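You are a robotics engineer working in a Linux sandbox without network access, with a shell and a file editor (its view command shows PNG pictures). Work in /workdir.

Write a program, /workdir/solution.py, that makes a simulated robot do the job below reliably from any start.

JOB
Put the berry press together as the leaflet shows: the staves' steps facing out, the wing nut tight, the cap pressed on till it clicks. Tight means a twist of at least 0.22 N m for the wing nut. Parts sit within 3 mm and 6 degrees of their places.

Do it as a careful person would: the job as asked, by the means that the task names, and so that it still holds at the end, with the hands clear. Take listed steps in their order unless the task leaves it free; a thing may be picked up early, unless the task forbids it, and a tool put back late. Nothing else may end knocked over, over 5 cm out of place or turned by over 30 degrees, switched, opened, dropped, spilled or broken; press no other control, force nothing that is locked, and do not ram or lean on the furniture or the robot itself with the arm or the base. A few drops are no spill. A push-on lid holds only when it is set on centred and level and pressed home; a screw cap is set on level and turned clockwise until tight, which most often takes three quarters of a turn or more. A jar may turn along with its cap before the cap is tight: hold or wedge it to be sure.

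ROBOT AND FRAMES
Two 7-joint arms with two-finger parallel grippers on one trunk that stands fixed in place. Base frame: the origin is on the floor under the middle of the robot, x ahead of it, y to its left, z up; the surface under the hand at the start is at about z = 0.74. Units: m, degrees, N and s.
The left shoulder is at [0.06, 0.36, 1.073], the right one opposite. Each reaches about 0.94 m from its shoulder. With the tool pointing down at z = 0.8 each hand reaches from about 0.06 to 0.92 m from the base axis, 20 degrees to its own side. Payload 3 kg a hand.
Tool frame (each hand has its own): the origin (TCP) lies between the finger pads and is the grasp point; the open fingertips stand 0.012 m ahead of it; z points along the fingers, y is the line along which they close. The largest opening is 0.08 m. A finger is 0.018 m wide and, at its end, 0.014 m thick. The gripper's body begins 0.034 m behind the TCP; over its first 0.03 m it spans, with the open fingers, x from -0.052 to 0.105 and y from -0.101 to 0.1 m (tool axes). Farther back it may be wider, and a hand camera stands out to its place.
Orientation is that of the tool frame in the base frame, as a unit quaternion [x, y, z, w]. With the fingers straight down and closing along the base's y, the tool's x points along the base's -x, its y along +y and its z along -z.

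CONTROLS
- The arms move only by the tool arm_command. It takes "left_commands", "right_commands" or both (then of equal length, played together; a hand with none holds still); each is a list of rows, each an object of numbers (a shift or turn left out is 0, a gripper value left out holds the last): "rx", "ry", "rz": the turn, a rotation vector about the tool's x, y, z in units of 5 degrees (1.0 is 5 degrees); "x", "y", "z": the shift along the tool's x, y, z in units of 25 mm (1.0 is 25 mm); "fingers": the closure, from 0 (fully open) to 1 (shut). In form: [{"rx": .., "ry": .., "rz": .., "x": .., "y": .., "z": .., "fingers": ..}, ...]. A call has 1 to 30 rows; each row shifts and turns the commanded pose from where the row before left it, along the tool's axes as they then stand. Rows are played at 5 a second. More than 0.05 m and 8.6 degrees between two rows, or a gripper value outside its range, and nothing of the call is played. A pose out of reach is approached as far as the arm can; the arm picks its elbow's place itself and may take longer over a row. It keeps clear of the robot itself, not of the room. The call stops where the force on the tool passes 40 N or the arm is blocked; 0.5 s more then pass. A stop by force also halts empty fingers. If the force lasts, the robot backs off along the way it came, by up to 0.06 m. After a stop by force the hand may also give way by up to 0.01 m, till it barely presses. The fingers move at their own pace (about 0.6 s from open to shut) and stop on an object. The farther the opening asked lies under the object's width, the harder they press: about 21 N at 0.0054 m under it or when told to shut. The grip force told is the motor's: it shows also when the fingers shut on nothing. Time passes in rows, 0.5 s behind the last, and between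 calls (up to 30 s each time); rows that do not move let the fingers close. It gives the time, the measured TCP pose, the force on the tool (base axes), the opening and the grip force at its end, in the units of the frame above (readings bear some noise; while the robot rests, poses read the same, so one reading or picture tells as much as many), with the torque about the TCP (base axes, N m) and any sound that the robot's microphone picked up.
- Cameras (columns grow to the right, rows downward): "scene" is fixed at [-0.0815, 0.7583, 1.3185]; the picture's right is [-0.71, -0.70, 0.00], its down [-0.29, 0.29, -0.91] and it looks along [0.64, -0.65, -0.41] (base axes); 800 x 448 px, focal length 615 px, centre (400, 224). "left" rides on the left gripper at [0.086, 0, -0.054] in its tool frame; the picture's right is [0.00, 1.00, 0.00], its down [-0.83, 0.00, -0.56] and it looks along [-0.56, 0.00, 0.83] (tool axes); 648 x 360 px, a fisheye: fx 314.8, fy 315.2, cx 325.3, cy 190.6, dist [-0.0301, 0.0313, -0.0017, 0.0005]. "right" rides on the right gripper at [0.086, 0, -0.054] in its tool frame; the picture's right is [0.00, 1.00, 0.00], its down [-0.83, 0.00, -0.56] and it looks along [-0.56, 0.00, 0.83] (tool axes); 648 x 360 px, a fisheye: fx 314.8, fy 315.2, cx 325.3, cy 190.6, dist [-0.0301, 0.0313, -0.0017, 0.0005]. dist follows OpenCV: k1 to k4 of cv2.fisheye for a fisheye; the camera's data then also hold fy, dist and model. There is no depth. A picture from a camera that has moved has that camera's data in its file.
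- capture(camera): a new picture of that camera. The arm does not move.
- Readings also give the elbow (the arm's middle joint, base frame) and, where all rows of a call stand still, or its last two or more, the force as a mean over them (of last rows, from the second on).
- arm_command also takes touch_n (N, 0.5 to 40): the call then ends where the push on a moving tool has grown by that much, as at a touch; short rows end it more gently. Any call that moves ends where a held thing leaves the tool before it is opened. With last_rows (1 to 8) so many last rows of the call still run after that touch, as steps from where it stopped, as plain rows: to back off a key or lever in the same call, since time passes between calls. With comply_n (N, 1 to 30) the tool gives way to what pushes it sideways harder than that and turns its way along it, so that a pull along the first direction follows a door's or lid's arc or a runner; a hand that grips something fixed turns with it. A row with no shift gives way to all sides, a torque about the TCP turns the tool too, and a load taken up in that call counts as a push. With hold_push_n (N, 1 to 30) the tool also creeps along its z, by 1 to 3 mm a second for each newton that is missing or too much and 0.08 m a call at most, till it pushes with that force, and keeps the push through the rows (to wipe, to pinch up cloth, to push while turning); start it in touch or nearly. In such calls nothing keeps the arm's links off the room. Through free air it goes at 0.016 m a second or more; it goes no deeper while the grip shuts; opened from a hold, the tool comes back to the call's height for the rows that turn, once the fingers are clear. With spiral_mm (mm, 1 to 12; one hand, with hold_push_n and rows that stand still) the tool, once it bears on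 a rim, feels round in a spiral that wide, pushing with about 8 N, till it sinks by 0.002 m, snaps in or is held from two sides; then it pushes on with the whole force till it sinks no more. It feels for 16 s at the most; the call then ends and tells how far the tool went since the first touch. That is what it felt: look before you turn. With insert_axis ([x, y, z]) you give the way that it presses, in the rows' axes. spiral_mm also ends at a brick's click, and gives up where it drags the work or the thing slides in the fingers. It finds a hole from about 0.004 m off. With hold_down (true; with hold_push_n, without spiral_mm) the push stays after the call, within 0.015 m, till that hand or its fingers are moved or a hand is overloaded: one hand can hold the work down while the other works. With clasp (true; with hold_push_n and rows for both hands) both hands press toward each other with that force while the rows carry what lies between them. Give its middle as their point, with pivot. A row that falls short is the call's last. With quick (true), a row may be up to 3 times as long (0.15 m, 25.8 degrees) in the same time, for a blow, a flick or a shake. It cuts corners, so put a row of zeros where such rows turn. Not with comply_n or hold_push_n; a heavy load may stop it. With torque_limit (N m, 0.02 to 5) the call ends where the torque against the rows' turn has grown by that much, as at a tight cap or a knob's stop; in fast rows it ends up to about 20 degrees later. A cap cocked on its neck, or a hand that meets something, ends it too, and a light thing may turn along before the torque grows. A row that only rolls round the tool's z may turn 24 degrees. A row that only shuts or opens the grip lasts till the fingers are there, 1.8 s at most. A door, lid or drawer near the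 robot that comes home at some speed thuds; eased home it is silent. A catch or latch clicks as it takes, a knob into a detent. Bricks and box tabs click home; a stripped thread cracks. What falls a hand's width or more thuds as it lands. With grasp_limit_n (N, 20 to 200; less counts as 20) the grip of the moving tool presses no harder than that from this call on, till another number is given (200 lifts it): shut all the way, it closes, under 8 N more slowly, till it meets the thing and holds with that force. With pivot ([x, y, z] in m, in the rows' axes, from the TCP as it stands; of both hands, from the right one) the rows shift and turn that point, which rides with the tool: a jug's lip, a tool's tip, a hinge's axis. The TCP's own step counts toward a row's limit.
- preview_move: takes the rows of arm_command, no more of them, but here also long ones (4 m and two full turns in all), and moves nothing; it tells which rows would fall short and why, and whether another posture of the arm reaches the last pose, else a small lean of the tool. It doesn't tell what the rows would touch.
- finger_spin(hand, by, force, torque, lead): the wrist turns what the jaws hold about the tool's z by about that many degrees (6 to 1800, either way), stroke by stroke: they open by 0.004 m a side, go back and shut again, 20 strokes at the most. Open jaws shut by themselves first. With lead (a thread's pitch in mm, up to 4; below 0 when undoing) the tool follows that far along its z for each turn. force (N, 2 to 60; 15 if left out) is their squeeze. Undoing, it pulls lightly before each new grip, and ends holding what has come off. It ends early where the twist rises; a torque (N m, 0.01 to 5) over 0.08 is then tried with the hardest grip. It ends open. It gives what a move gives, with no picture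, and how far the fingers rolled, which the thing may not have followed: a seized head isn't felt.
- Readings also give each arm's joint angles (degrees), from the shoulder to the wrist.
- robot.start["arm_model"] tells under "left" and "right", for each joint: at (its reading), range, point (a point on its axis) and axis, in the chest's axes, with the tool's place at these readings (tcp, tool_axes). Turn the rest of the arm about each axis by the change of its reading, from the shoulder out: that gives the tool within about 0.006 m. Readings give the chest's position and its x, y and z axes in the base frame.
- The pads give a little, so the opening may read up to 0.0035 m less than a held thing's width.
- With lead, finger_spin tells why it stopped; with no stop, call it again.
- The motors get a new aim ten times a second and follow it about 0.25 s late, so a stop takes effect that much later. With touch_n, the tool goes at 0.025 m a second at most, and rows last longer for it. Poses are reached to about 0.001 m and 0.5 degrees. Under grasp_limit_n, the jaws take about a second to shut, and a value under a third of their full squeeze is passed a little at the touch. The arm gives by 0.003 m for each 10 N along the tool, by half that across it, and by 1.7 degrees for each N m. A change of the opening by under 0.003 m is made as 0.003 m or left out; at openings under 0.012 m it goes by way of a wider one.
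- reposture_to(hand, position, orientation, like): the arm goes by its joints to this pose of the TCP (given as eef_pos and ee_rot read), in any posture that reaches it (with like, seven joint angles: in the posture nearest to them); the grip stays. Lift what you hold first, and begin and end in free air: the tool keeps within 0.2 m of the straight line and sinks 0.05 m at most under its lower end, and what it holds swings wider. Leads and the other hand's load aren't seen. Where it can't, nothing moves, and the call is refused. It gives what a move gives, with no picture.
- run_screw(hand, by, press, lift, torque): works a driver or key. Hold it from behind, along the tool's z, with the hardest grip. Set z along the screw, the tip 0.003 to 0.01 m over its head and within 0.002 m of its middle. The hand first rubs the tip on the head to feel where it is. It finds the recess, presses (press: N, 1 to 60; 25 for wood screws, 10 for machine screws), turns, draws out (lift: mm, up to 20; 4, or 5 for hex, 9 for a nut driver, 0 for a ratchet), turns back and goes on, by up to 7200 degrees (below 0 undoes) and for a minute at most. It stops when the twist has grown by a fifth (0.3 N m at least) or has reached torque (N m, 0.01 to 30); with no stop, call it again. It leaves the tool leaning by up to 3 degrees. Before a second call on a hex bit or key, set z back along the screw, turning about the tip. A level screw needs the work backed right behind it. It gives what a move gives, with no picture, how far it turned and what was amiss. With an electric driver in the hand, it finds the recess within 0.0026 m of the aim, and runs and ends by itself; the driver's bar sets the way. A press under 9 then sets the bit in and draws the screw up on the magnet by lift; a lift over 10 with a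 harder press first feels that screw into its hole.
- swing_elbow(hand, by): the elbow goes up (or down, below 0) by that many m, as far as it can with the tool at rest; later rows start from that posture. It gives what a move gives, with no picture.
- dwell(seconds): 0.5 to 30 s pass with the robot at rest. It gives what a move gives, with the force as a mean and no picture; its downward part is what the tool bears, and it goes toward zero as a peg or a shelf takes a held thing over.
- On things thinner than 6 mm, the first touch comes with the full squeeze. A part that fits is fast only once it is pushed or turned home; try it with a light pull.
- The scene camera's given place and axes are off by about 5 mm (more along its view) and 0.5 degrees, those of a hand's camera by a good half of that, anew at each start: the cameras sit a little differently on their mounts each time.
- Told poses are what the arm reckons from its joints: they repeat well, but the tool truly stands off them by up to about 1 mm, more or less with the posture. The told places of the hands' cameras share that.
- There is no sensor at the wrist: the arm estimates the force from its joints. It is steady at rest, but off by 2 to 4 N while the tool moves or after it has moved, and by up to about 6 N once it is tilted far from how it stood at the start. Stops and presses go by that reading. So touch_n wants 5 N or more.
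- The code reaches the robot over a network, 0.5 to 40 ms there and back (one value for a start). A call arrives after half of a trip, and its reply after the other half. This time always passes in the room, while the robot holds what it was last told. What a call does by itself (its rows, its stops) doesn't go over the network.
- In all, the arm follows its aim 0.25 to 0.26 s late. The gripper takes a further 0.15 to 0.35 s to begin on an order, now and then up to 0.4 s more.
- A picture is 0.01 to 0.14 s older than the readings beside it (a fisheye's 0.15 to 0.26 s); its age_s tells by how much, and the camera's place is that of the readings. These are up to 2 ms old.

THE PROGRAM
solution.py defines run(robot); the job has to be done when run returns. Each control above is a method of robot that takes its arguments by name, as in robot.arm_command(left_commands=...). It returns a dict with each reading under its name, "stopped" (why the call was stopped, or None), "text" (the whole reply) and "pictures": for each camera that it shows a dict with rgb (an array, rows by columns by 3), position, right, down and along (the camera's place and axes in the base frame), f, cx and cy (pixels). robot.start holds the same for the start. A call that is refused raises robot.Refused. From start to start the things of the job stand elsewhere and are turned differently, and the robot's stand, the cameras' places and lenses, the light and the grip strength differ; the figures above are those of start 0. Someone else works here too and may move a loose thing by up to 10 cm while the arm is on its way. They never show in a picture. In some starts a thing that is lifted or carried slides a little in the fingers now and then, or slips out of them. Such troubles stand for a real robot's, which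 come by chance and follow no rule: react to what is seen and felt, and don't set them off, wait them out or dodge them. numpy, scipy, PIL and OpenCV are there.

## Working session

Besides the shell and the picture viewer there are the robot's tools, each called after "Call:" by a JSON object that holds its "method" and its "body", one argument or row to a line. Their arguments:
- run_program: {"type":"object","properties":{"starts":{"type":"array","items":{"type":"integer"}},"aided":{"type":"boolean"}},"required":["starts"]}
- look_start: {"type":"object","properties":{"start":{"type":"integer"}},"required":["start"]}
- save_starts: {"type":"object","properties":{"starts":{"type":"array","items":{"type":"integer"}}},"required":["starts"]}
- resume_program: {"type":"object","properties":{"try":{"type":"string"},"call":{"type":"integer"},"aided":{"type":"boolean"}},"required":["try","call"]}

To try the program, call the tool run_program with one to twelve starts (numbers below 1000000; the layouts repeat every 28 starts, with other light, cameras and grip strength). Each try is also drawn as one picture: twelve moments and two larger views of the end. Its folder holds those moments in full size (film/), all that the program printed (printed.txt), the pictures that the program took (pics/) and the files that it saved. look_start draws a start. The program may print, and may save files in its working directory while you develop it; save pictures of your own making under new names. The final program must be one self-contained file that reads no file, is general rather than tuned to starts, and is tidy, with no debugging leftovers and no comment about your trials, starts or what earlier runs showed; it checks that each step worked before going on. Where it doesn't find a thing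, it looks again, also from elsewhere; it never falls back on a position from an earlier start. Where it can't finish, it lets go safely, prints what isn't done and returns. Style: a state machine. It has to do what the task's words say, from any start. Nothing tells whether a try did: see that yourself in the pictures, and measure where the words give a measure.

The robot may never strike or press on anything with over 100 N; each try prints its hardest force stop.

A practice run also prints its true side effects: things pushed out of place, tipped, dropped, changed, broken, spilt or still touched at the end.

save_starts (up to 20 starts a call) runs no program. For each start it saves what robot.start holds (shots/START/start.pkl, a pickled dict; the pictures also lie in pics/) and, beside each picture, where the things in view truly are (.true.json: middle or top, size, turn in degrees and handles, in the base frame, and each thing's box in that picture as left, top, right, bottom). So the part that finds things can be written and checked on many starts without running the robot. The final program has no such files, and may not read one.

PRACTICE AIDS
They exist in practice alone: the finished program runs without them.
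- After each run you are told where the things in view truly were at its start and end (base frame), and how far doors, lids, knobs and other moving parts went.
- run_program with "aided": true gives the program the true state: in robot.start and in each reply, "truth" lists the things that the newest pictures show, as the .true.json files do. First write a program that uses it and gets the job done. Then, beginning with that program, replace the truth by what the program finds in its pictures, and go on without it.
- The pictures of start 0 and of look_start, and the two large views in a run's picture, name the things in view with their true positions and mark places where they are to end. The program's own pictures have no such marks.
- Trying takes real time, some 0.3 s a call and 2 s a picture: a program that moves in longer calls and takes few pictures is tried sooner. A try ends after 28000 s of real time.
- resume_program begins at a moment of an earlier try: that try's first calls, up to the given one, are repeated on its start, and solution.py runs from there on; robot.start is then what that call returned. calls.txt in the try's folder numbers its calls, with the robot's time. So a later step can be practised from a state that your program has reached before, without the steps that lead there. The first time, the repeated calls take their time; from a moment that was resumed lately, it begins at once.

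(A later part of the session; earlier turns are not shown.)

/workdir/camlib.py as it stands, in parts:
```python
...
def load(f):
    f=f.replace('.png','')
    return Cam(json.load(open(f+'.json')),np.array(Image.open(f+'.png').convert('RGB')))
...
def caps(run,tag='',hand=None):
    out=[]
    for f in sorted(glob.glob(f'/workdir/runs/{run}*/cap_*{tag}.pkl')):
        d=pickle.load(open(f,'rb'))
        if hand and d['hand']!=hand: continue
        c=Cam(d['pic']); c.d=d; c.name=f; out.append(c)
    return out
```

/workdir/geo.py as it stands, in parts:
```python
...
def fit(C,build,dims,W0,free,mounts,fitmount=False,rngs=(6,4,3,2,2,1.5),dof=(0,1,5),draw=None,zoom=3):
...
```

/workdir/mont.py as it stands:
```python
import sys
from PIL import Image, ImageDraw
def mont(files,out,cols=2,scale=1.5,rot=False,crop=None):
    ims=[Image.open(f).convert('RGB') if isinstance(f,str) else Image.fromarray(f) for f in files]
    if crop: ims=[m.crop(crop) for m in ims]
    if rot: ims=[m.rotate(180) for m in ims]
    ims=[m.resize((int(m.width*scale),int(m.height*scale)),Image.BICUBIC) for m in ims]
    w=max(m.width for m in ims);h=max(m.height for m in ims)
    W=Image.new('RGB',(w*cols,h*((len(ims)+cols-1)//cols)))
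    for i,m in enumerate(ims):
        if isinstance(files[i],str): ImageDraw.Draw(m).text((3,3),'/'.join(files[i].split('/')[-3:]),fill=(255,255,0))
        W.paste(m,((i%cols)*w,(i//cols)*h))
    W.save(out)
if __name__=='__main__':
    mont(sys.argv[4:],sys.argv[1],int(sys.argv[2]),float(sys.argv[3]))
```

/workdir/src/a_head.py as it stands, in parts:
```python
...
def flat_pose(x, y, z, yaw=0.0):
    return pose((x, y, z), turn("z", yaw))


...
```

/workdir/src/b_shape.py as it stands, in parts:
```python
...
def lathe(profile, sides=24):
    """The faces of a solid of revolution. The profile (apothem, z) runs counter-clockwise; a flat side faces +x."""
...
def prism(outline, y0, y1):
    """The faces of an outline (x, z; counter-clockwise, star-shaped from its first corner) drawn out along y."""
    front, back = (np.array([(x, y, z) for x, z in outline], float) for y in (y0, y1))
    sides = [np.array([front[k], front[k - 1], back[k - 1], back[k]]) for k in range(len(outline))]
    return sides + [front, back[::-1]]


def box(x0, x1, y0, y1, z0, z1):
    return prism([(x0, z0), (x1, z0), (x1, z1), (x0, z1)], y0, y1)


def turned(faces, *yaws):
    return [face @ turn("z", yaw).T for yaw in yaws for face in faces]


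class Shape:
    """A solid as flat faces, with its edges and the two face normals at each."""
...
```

View /workdir/pics/a.png

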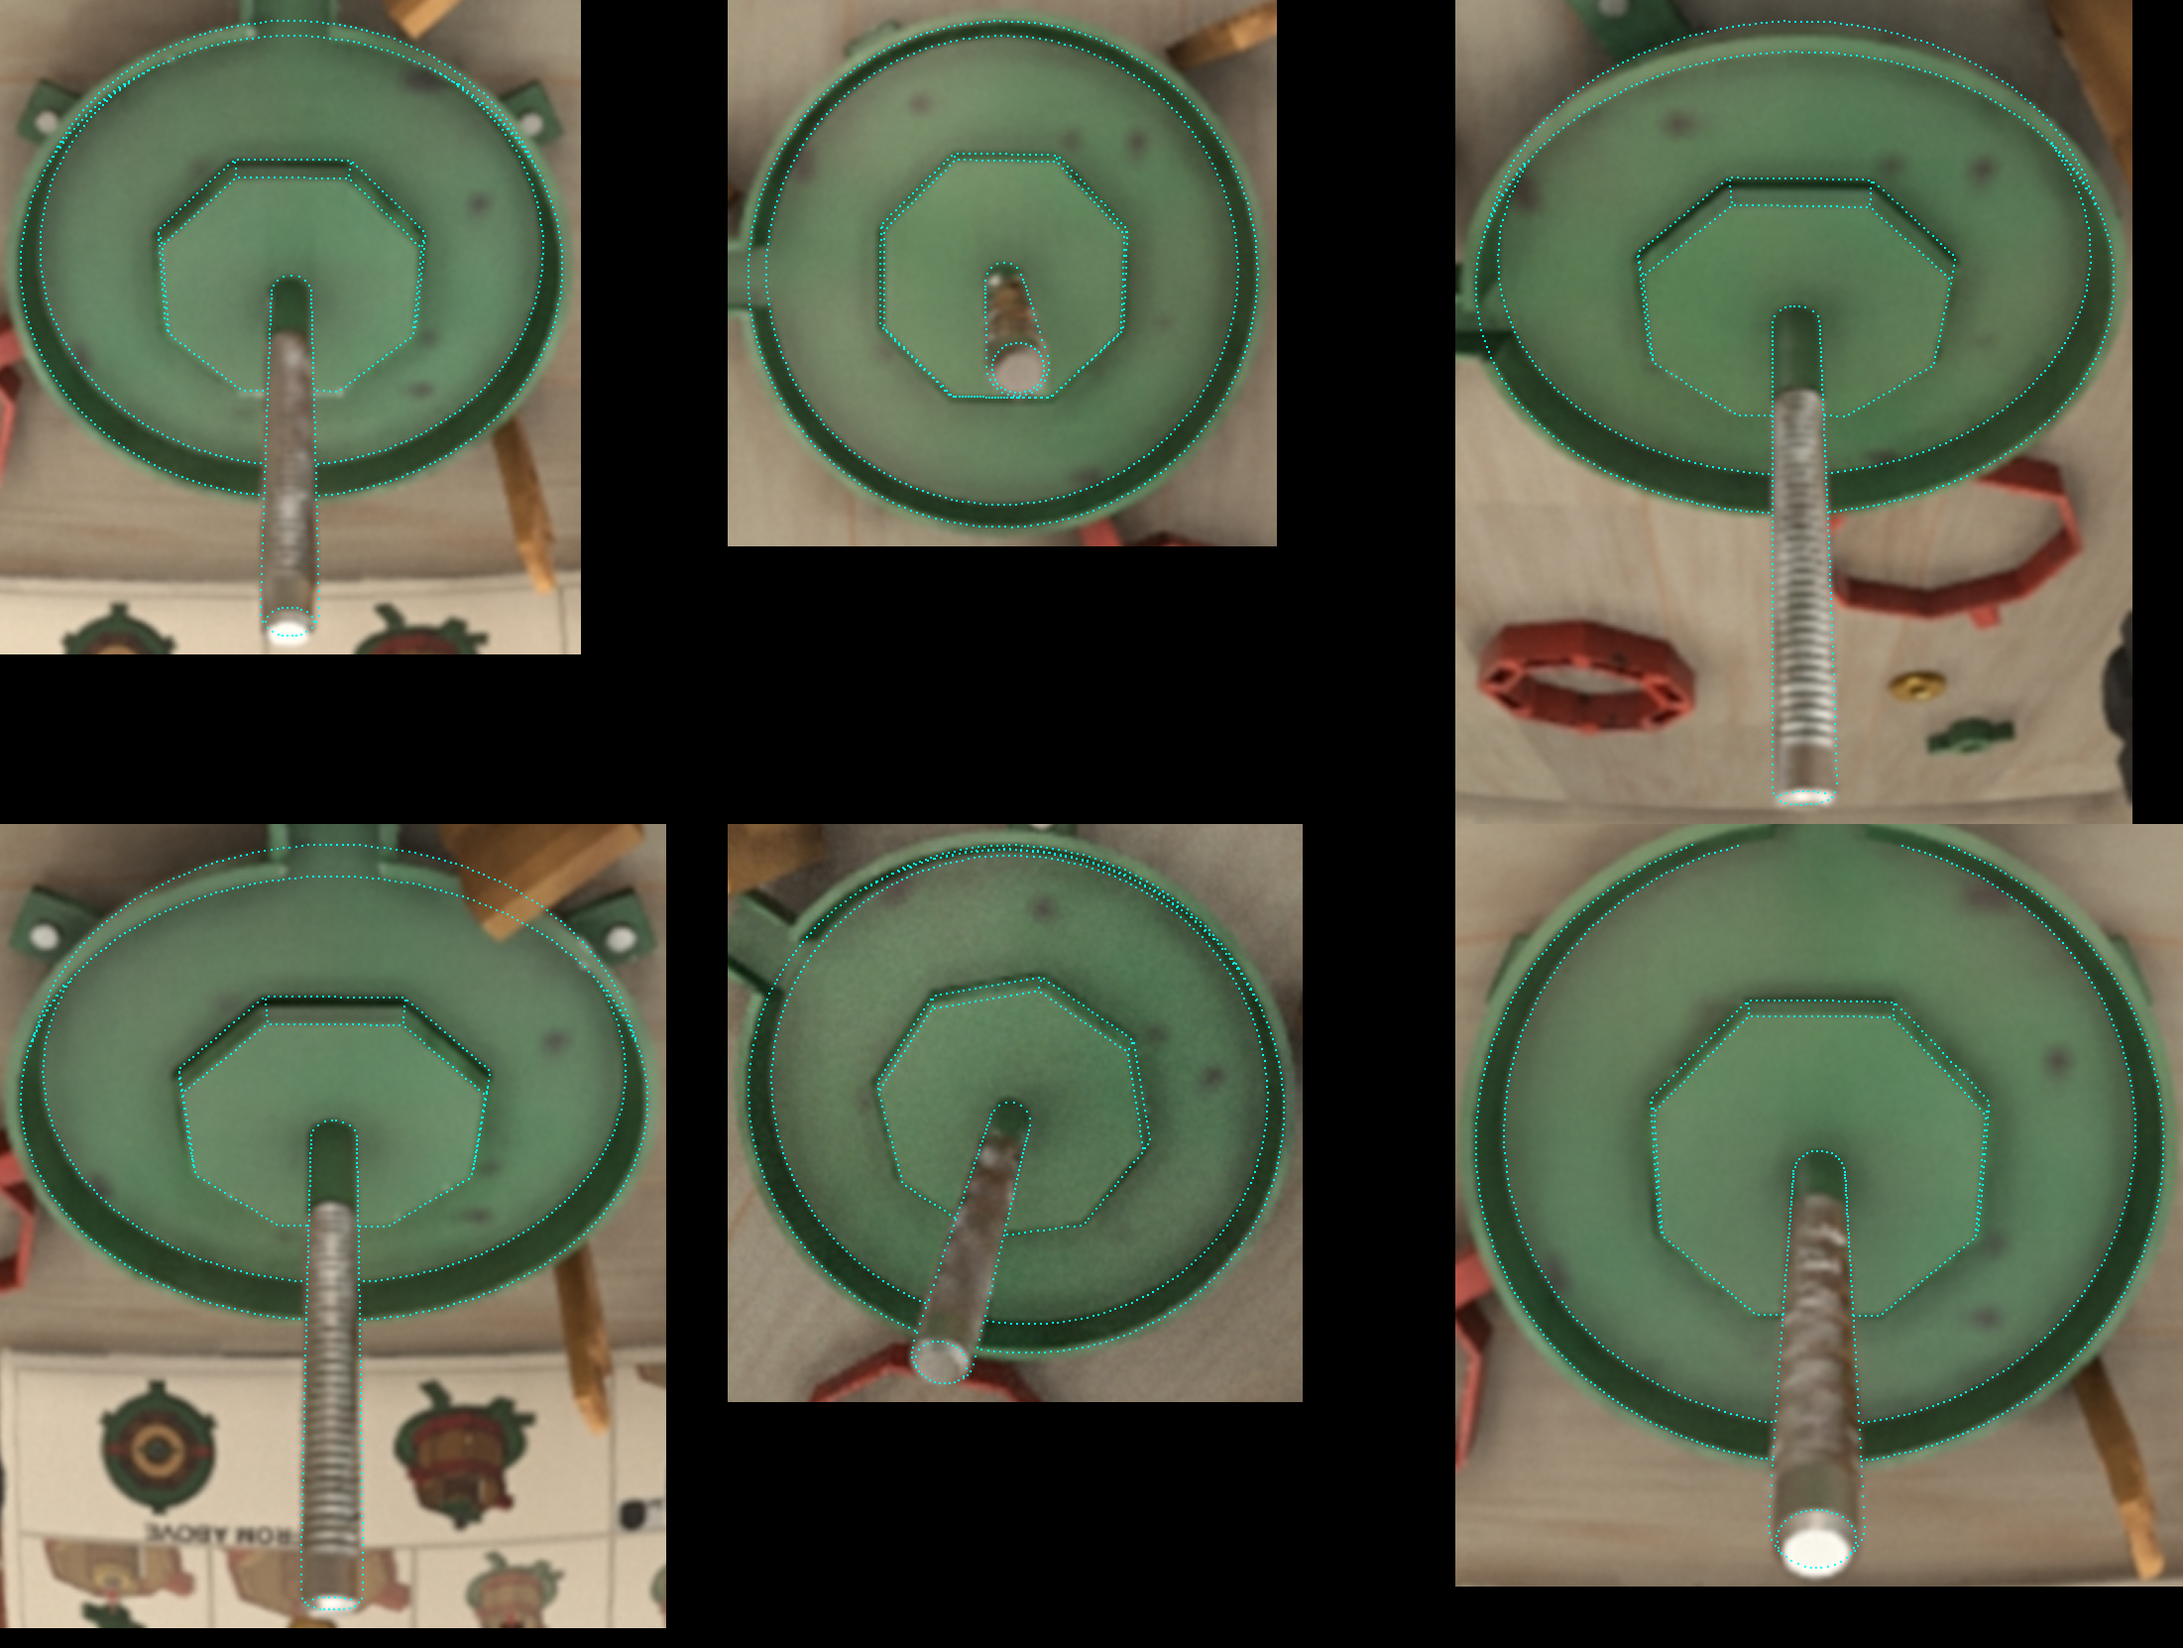

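```bash
cd /workdir; cat >> geo.py <<'E'
def base(d):
    f=lathe([(0,d['zb']),(d['ro2'],d['zb']),(d['ro'],d['zr']),(d['ri'],d['zr']),(d['ri2'],d['zf']),(0,d['zf'])],48)
    f+=lathe([(0,d['zf']+.01),(d['b'],d['zf']+.01),(d['b'],d['zm']),(d['b2'],d['zt']),(0,d['zt'])],8)
    f+=lathe([(0,d['zt']+.01),(d['rs'],d['zt']+.01),(d['rs'],d['zc']),(d['rt'],d['zs']),(0,d['zs'])],16)
    s=Shape(f); s.sharp=(s.normals[:,0]*s.normals[:,1]).sum(1)<0.9; return s
E
cat > g1.py <<'E'
from geo import *
M,D,W=pickle.load(open('m5.pkl','rb'))
C=caps('005','base')+caps('005','tip')
D.update(ro=95.5,ro2=88,zb=33,zm=39,zc=180,zs=183,rt=5,rs=7)
D,W=fit(C,base,D,W,list(D),M,True,rngs=(2,2,2,1.5,1.5,1.5),draw=[0,3,6,9,15,23])
pickle.dump((M,D,W),open('m5b.pkl','wb'))
for c in C:
    D1,W1=fit([c],base,D,W,[],M,False,rngs=(2,1.5),dof=(0,1,2,5))
E
time python3 g1.py
```

```text
med res 0.335 pos [680.637  50.043 740.   ] yaw -0.37 tilt 0.0 {'zb': 34.51, 'ro': 96.3, 'ro2': 88.14, 'ri': 92.03, 'ri2': 88.43, 'zr': 49.3, 'zf': 35.04, 'b': 45.97, 'b2': 42.99, 'zt': 43.07, 'rs': 6.74, 'zs': 182.45, 'zm': 39.63, 'zc': 177.93, 'rt': 4.59}
{'left': (array([0.071, 3.454, 1.35 ]), array([-0.139,  0.263, -0.367])), 'right': (array([-0.515, -3.734, -0.529]), array([-0.051, -0.598,  1.035]))}
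med res 0.176 pos [680.484  49.298 741.371] yaw -0.04 tilt 0.0 {}
med res 0.191 pos [680.959  50.452 740.014] yaw 0.06 tilt 0.0 {}
med res 0.167 pos [681.016  49.627 739.867] yaw -0.09 tilt 0.0 {}
med res 0.131 pos [680.718  50.039 739.677] yaw 0.04 tilt 0.0 {}
med res 0.195 pos [680.928  49.549 739.777] yaw -0.03 tilt 0.0 {}
med res 0.173 pos [680.819  49.528 739.815] yaw 0.22 tilt 0.0 {}
med res 0.192 pos [680.636  49.64  739.493] yaw 0.04 tilt 0.0 {}
med res 0.16 pos [680.562  49.901 739.788] yaw 0.05 tilt 0.0 {}
med res 0.139 pos [677.935  49.207 738.448] yaw 0.25 tilt 0.0 {}
med res 0.148 pos [680.304  49.535 740.113] yaw -0.12 tilt 0.0 {}
med res 0.153 pos [680.68   49.578 739.97 ] yaw -0.18 tilt 0.0 {}
med res 0.185 pos [680.978  50.328 740.285] yaw 0.23 tilt 0.0 {}
med res 0.183 pos [680.293  50.29  740.426] yaw -1.06 tilt 0.0 {}
med res 0.173 pos [680.079  50.737 739.807] yaw -1.12 tilt 0.0 {}
med res 0.175 pos [680.235  50.646 740.385] yaw -1.2 tilt 0.0 {}
med res 0.167 pos [679.541  51.33  740.624] yaw -1.4 tilt 0.0 {}
med res 0.244 pos [679.848  50.63  739.739] yaw -1.33 tilt 0.0 {}
med res 0.156 pos [680.429  50.182 740.015] yaw -1.08 tilt 0.0 {}
med res 0.156 pos [680.828  50.719 739.977] yaw -1.03 tilt 0.0 {}
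med res 0.271 pos [679.808  50.483 740.164] yaw -0.94 tilt 0.0 {}
med res 0.176 pos [680.784  51.049 739.948] yaw -1.21 tilt 0.0 {}
med res 0.168 pos [679.397  51.299 740.4  ] yaw -1.0 tilt 0.0 {}
med res 0.178 pos [680.763  50.368 741.356] yaw -1.12 tilt 0.0 {}
med res 0.154 pos [680.441  49.882 740.302] yaw -0.07 tilt 0.0 {}
med res 0.139 pos [680.635  49.853 739.906] yaw -0.12 tilt 0.0 {}
med res 0.165 pos [680.935  49.721 739.843] yaw -0.03 tilt 0.0 {}
real	0m13.651s
user	0m20.110s
sys	0m0.184s
```

View /workdir/pics/a.png

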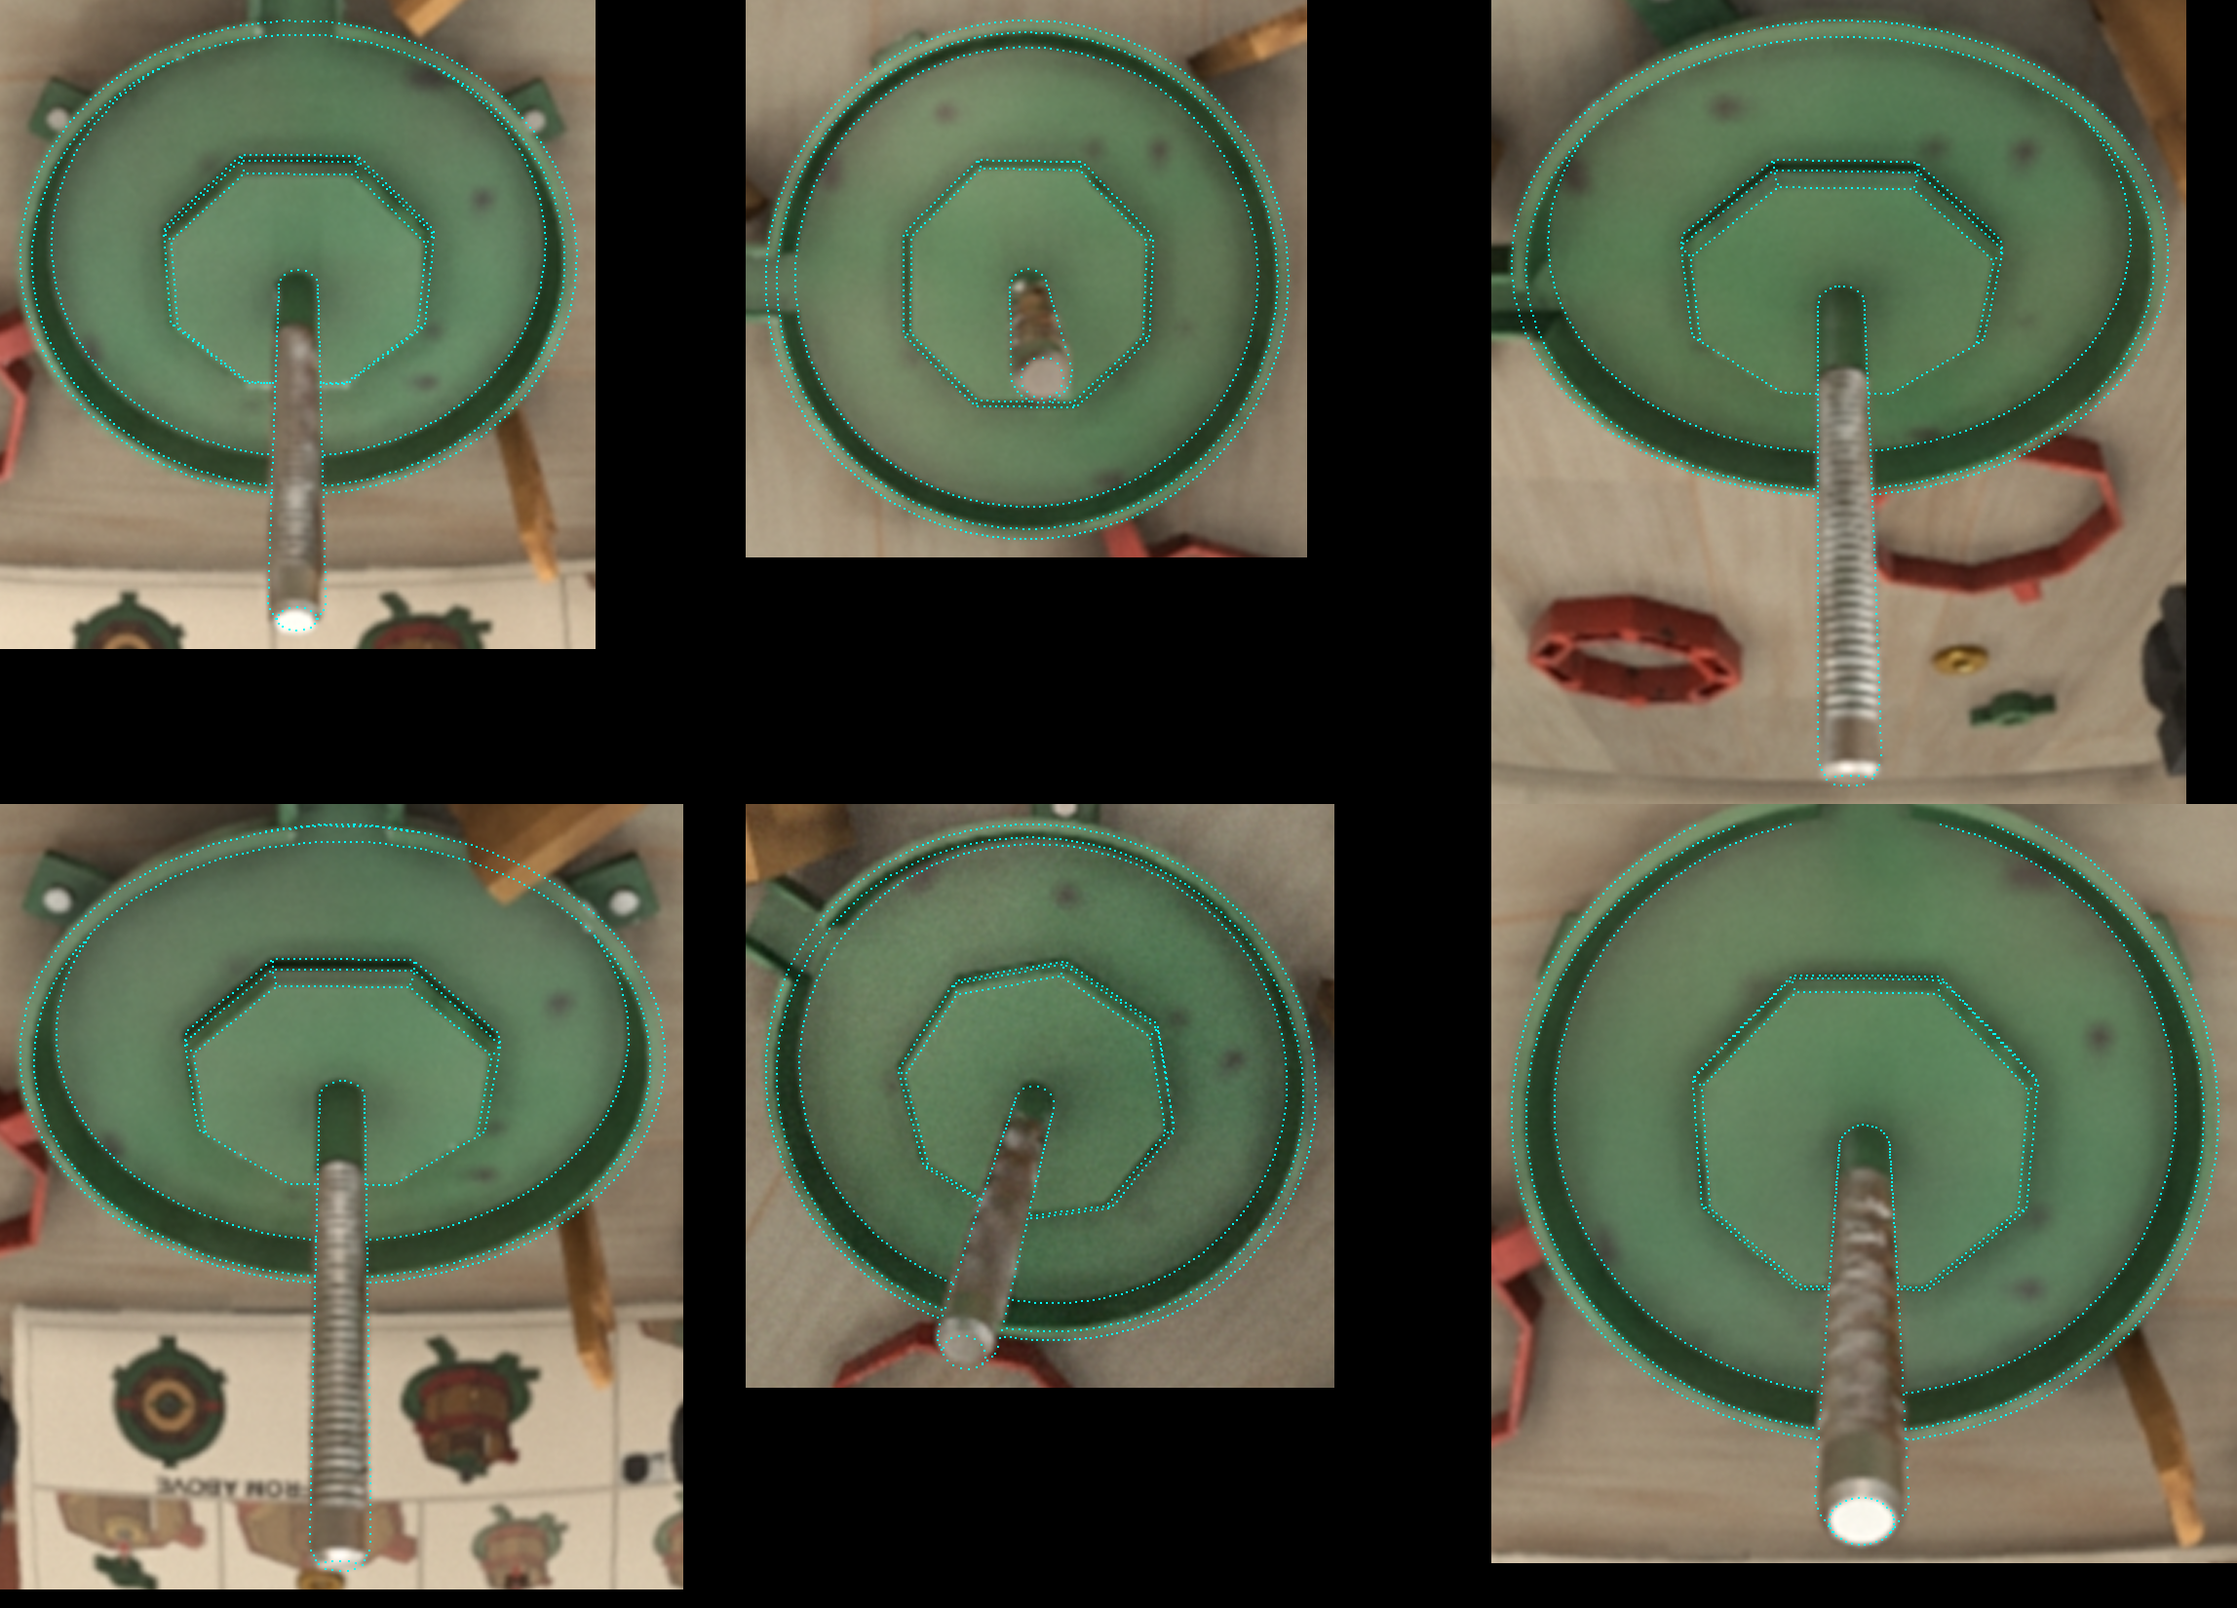

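```bash
cd /workdir; cat >> geo.py <<'E'
def stave(d):
    a=-d['t']/2
    s=Shape(prism([(a,0),(-a,0),(-a,d['zs']),(a+d['tt'],d['zs']),(a+d['tt'],d['zc']),(a+d['tc'],d['h']),(a,d['h'])][::1][-1:]+[(a,0),(-a,0),(-a,d['zs']),(a+d['tt'],d['zs']),(a+d['tt'],d['zc']),(a+d['tc'],d['h'])],-d['w']/2,d['w']/2)); return s
def ring(d):
    f=lathe([(d['ri'],0),(d['ro'],0),(d['ro'],d['h']),(d['mo'],d['h']),(d['po'],d['zc']),(d['po'],d['zf']),(d['pi'],d['zf']),(d['pi'],d['zc']),(d['mi'],d['h']),(d['ri'],d['h'])],8)
    return Shape(f)
def hoop(d):
    f=lathe([(d['ri'],0),(d['ro'],0),(d['ro'],d['h']),(d['ri'],d['h'])],8)
    f+=turned(box(d['ro']+.01,d['l'],-d['w']/2,d['w']/2,d['z0'],d['z1']),0,180)
    return Shape(f)
def plate(d): return Shape(lathe([(d['ri'],0),(d['ro'],0),(d['ro'],d['t']),(d['rh'],d['t']),(d['rh'],d['h']),(d['ri'],d['h'])],32))
def tube(d): return Shape(lathe([(d['ri'],0),(d['ro'],0),(d['ro'],d['h']),(d['ri'],d['h'])],32))
def cap(d): return Shape(lathe([(0,0),(d['ro'],0),(d['ro'],d['zc']),(d['rt'],d['h']),(0,d['h'])],24))
def nut(d):
    f=lathe([(d['ri'],0),(d['ro'],0),(d['ro'],d['h']),(d['ri'],d['h'])],32)
    f+=turned(box(12,d['l'],-d['w']/2,d['w']/2,d['z0'],d['z1']),0,180)
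    return Shape(f)
E
cat > g2.py <<'E'
from geo import *
import shutil
M,D,W=pickle.load(open('m5b.pkl','rb'))
for h in ('left','right'):
    C=caps('005','base',h)+caps('005','tip',h)
    if h=='left': C.pop(8)
    else: M[h]=np.zeros(6)
    D1,W1=fit(C,base,D,flat_pose(.6806,.05,.74),[],M,True,rngs=(4,3,3,2,2,2,2,1.5,1.5,1.5))
pickle.dump((M,D,W),open('m5c.pkl','wb'))
ims=[]
def go(tag,b,D,x,y,yaw,free=None,dof=(0,1,5),draw=(0,1,2)):
    print(tag);C=caps('005',tag); W=flat_pose(x,y,.74,yaw)
    D,W=fit(C,b,D,W,[],M,rngs=(4,3),dof=dof)
    fit(C,b,D,W,free or list(D),M,rngs=(3,2,2,2,1.5),dof=dof,draw=list(draw),zoom=3); ims.append(cv2.imread('pics/a.png')[...,::-1].copy())
go('stave',stave,dict(t=11,w=34,h=95,zs=75,tt=7.5,tc=5.5,zc=90),.44,.362,178,draw=(0,3,4))
go('ring',ring,dict(ri=46.5,ro=64.5,h=24,mo=62.5,po=61.7,pi=49.3,mi=48.5,zc=21,zf=3),.56,-.305,-166)
go('hoop',hoop,dict(ri=59,ro=62.5,h=18,l=88.5,w=12,z0=2,z1=16),.756,-.132,-64)
mont(ims,'pics/b.png',1,1); ims=[]
go('plate',plate,dict(ri=7.7,ro=45,t=10,rh=16,h=52),.616,.23,0,dof=(0,1))
go('spacer',tube,dict(ri=7.7,ro=24,h=24),.483,.221,0,dof=(0,1))
go('washer',tube,dict(ri=7.7,ro=19,h=8),.772,-.328,0,dof=(0,1))
go('cap',cap,dict(ro=11,rt=8,zc=15,h=18),.53,-.018,0,dof=(0,1))
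go('nut',nut,dict(ri=8,ro=16,h=20,l=34,w=8,z0=3,z1=19),.826,-.42,-157)
mont(ims,'pics/c.png',2,1)
E
time python3 g2.py
```

```text
med res 0.222 pos [680.761  49.688 740.   ] yaw 0.11 tilt 0.0 {}
{'left': (array([-0.217,  3.707,  1.456]), array([-0.121,  0.308, -0.341])), 'right': (array([-0.515, -3.734, -0.529]), array([-0.051, -0.598,  1.035]))}
med res 0.265 pos [680.257  51.026 740.   ] yaw 0.31 tilt 0.0 {}
{'left': (array([-0.217,  3.707,  1.456]), array([-0.121,  0.308, -0.341])), 'right': (array([-4.521, -2.976, -0.284]), array([ 0.076,  0.243, -0.37 ]))}
stave
med res 0.36 pos [440.771 361.626 740.   ] yaw 177.43 tilt 0.0 {}
med res 0.199 pos [440.773 361.656 740.   ] yaw 177.45 tilt 0.0 {'t': 10.88, 'w': 34.02, 'h': 96.18, 'zs': 74.17, 'tt': 7.46, 'tc': 5.02, 'zc': 91.46}
ring
med res 0.732 pos [ 560.654 -303.985  740.   ] yaw -165.48 tilt 0.0 {}
med res 0.222 pos [ 560.607 -303.491  740.   ] yaw -165.26 tilt 0.0 {'ri': 46.44, 'ro': 64.62, 'h': 24.77, 'mo': 62.98, 'po': 62.89, 'pi': 48.37, 'mi': 48.39, 'zc': 25.08, 'zf': -0.68}
hoop
med res 0.457 pos [ 756.348 -131.003  740.   ] yaw -64.05 tilt 0.0 {}
med res 0.262 pos [ 756.424 -131.053  740.   ] yaw -64.01 tilt 0.0 {'ri': 59.46, 'ro': 62.52, 'h': 17.99, 'l': 87.82, 'w': 13.5, 'z0': 0.88, 'z1': 17.42}
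plate
med res 0.688 pos [617.235 229.484 740.   ] yaw 0.0 tilt 0.0 {}
med res 0.297 pos [616.947 229.428 740.   ] yaw 0.0 tilt 0.0 {'ri': 7.63, 'ro': 45.07, 't': 12.44, 'rh': 15.84, 'h': 52.29}
spacer
med res 0.699 pos [483.219 220.614 740.   ] yaw 0.0 tilt 0.0 {}
med res 0.331 pos [483.438 220.431 740.   ] yaw 0.0 tilt 0.0 {'ri': 7.42, 'ro': 23.92, 'h': 22.93}
washer
med res 0.871 pos [ 772.764 -327.556  740.   ] yaw 0.0 tilt 0.0 {}
med res 0.247 pos [ 773.017 -327.236  740.   ] yaw 0.0 tilt 0.0 {'ri': 9.06, 'ro': 18.39, 'h': 8.45}
cap
med res 0.731 pos [530.878 -16.978 740.   ] yaw 0.0 tilt 0.0 {}
med res 0.317 pos [530.865 -16.888 740.   ] yaw 0.0 tilt 0.0 {'ro': 10.87, 'rt': 7.14, 'zc': 14.25, 'h': 19.2}
nut
med res 0.714 pos [ 826.365 -419.386  740.   ] yaw -157.21 tilt 0.0 {}
med res 0.187 pos [ 826.93  -419.321  740.   ] yaw -157.23 tilt 0.0 {'ri': 7.4, 'ro': 15.41, 'h': 19.81, 'l': 33.5, 'w': 7.87, 'z0': 7.14, 'z1': 18.11}
real	0m18.728s
user	0m24.568s
sys	0m1.017s
```

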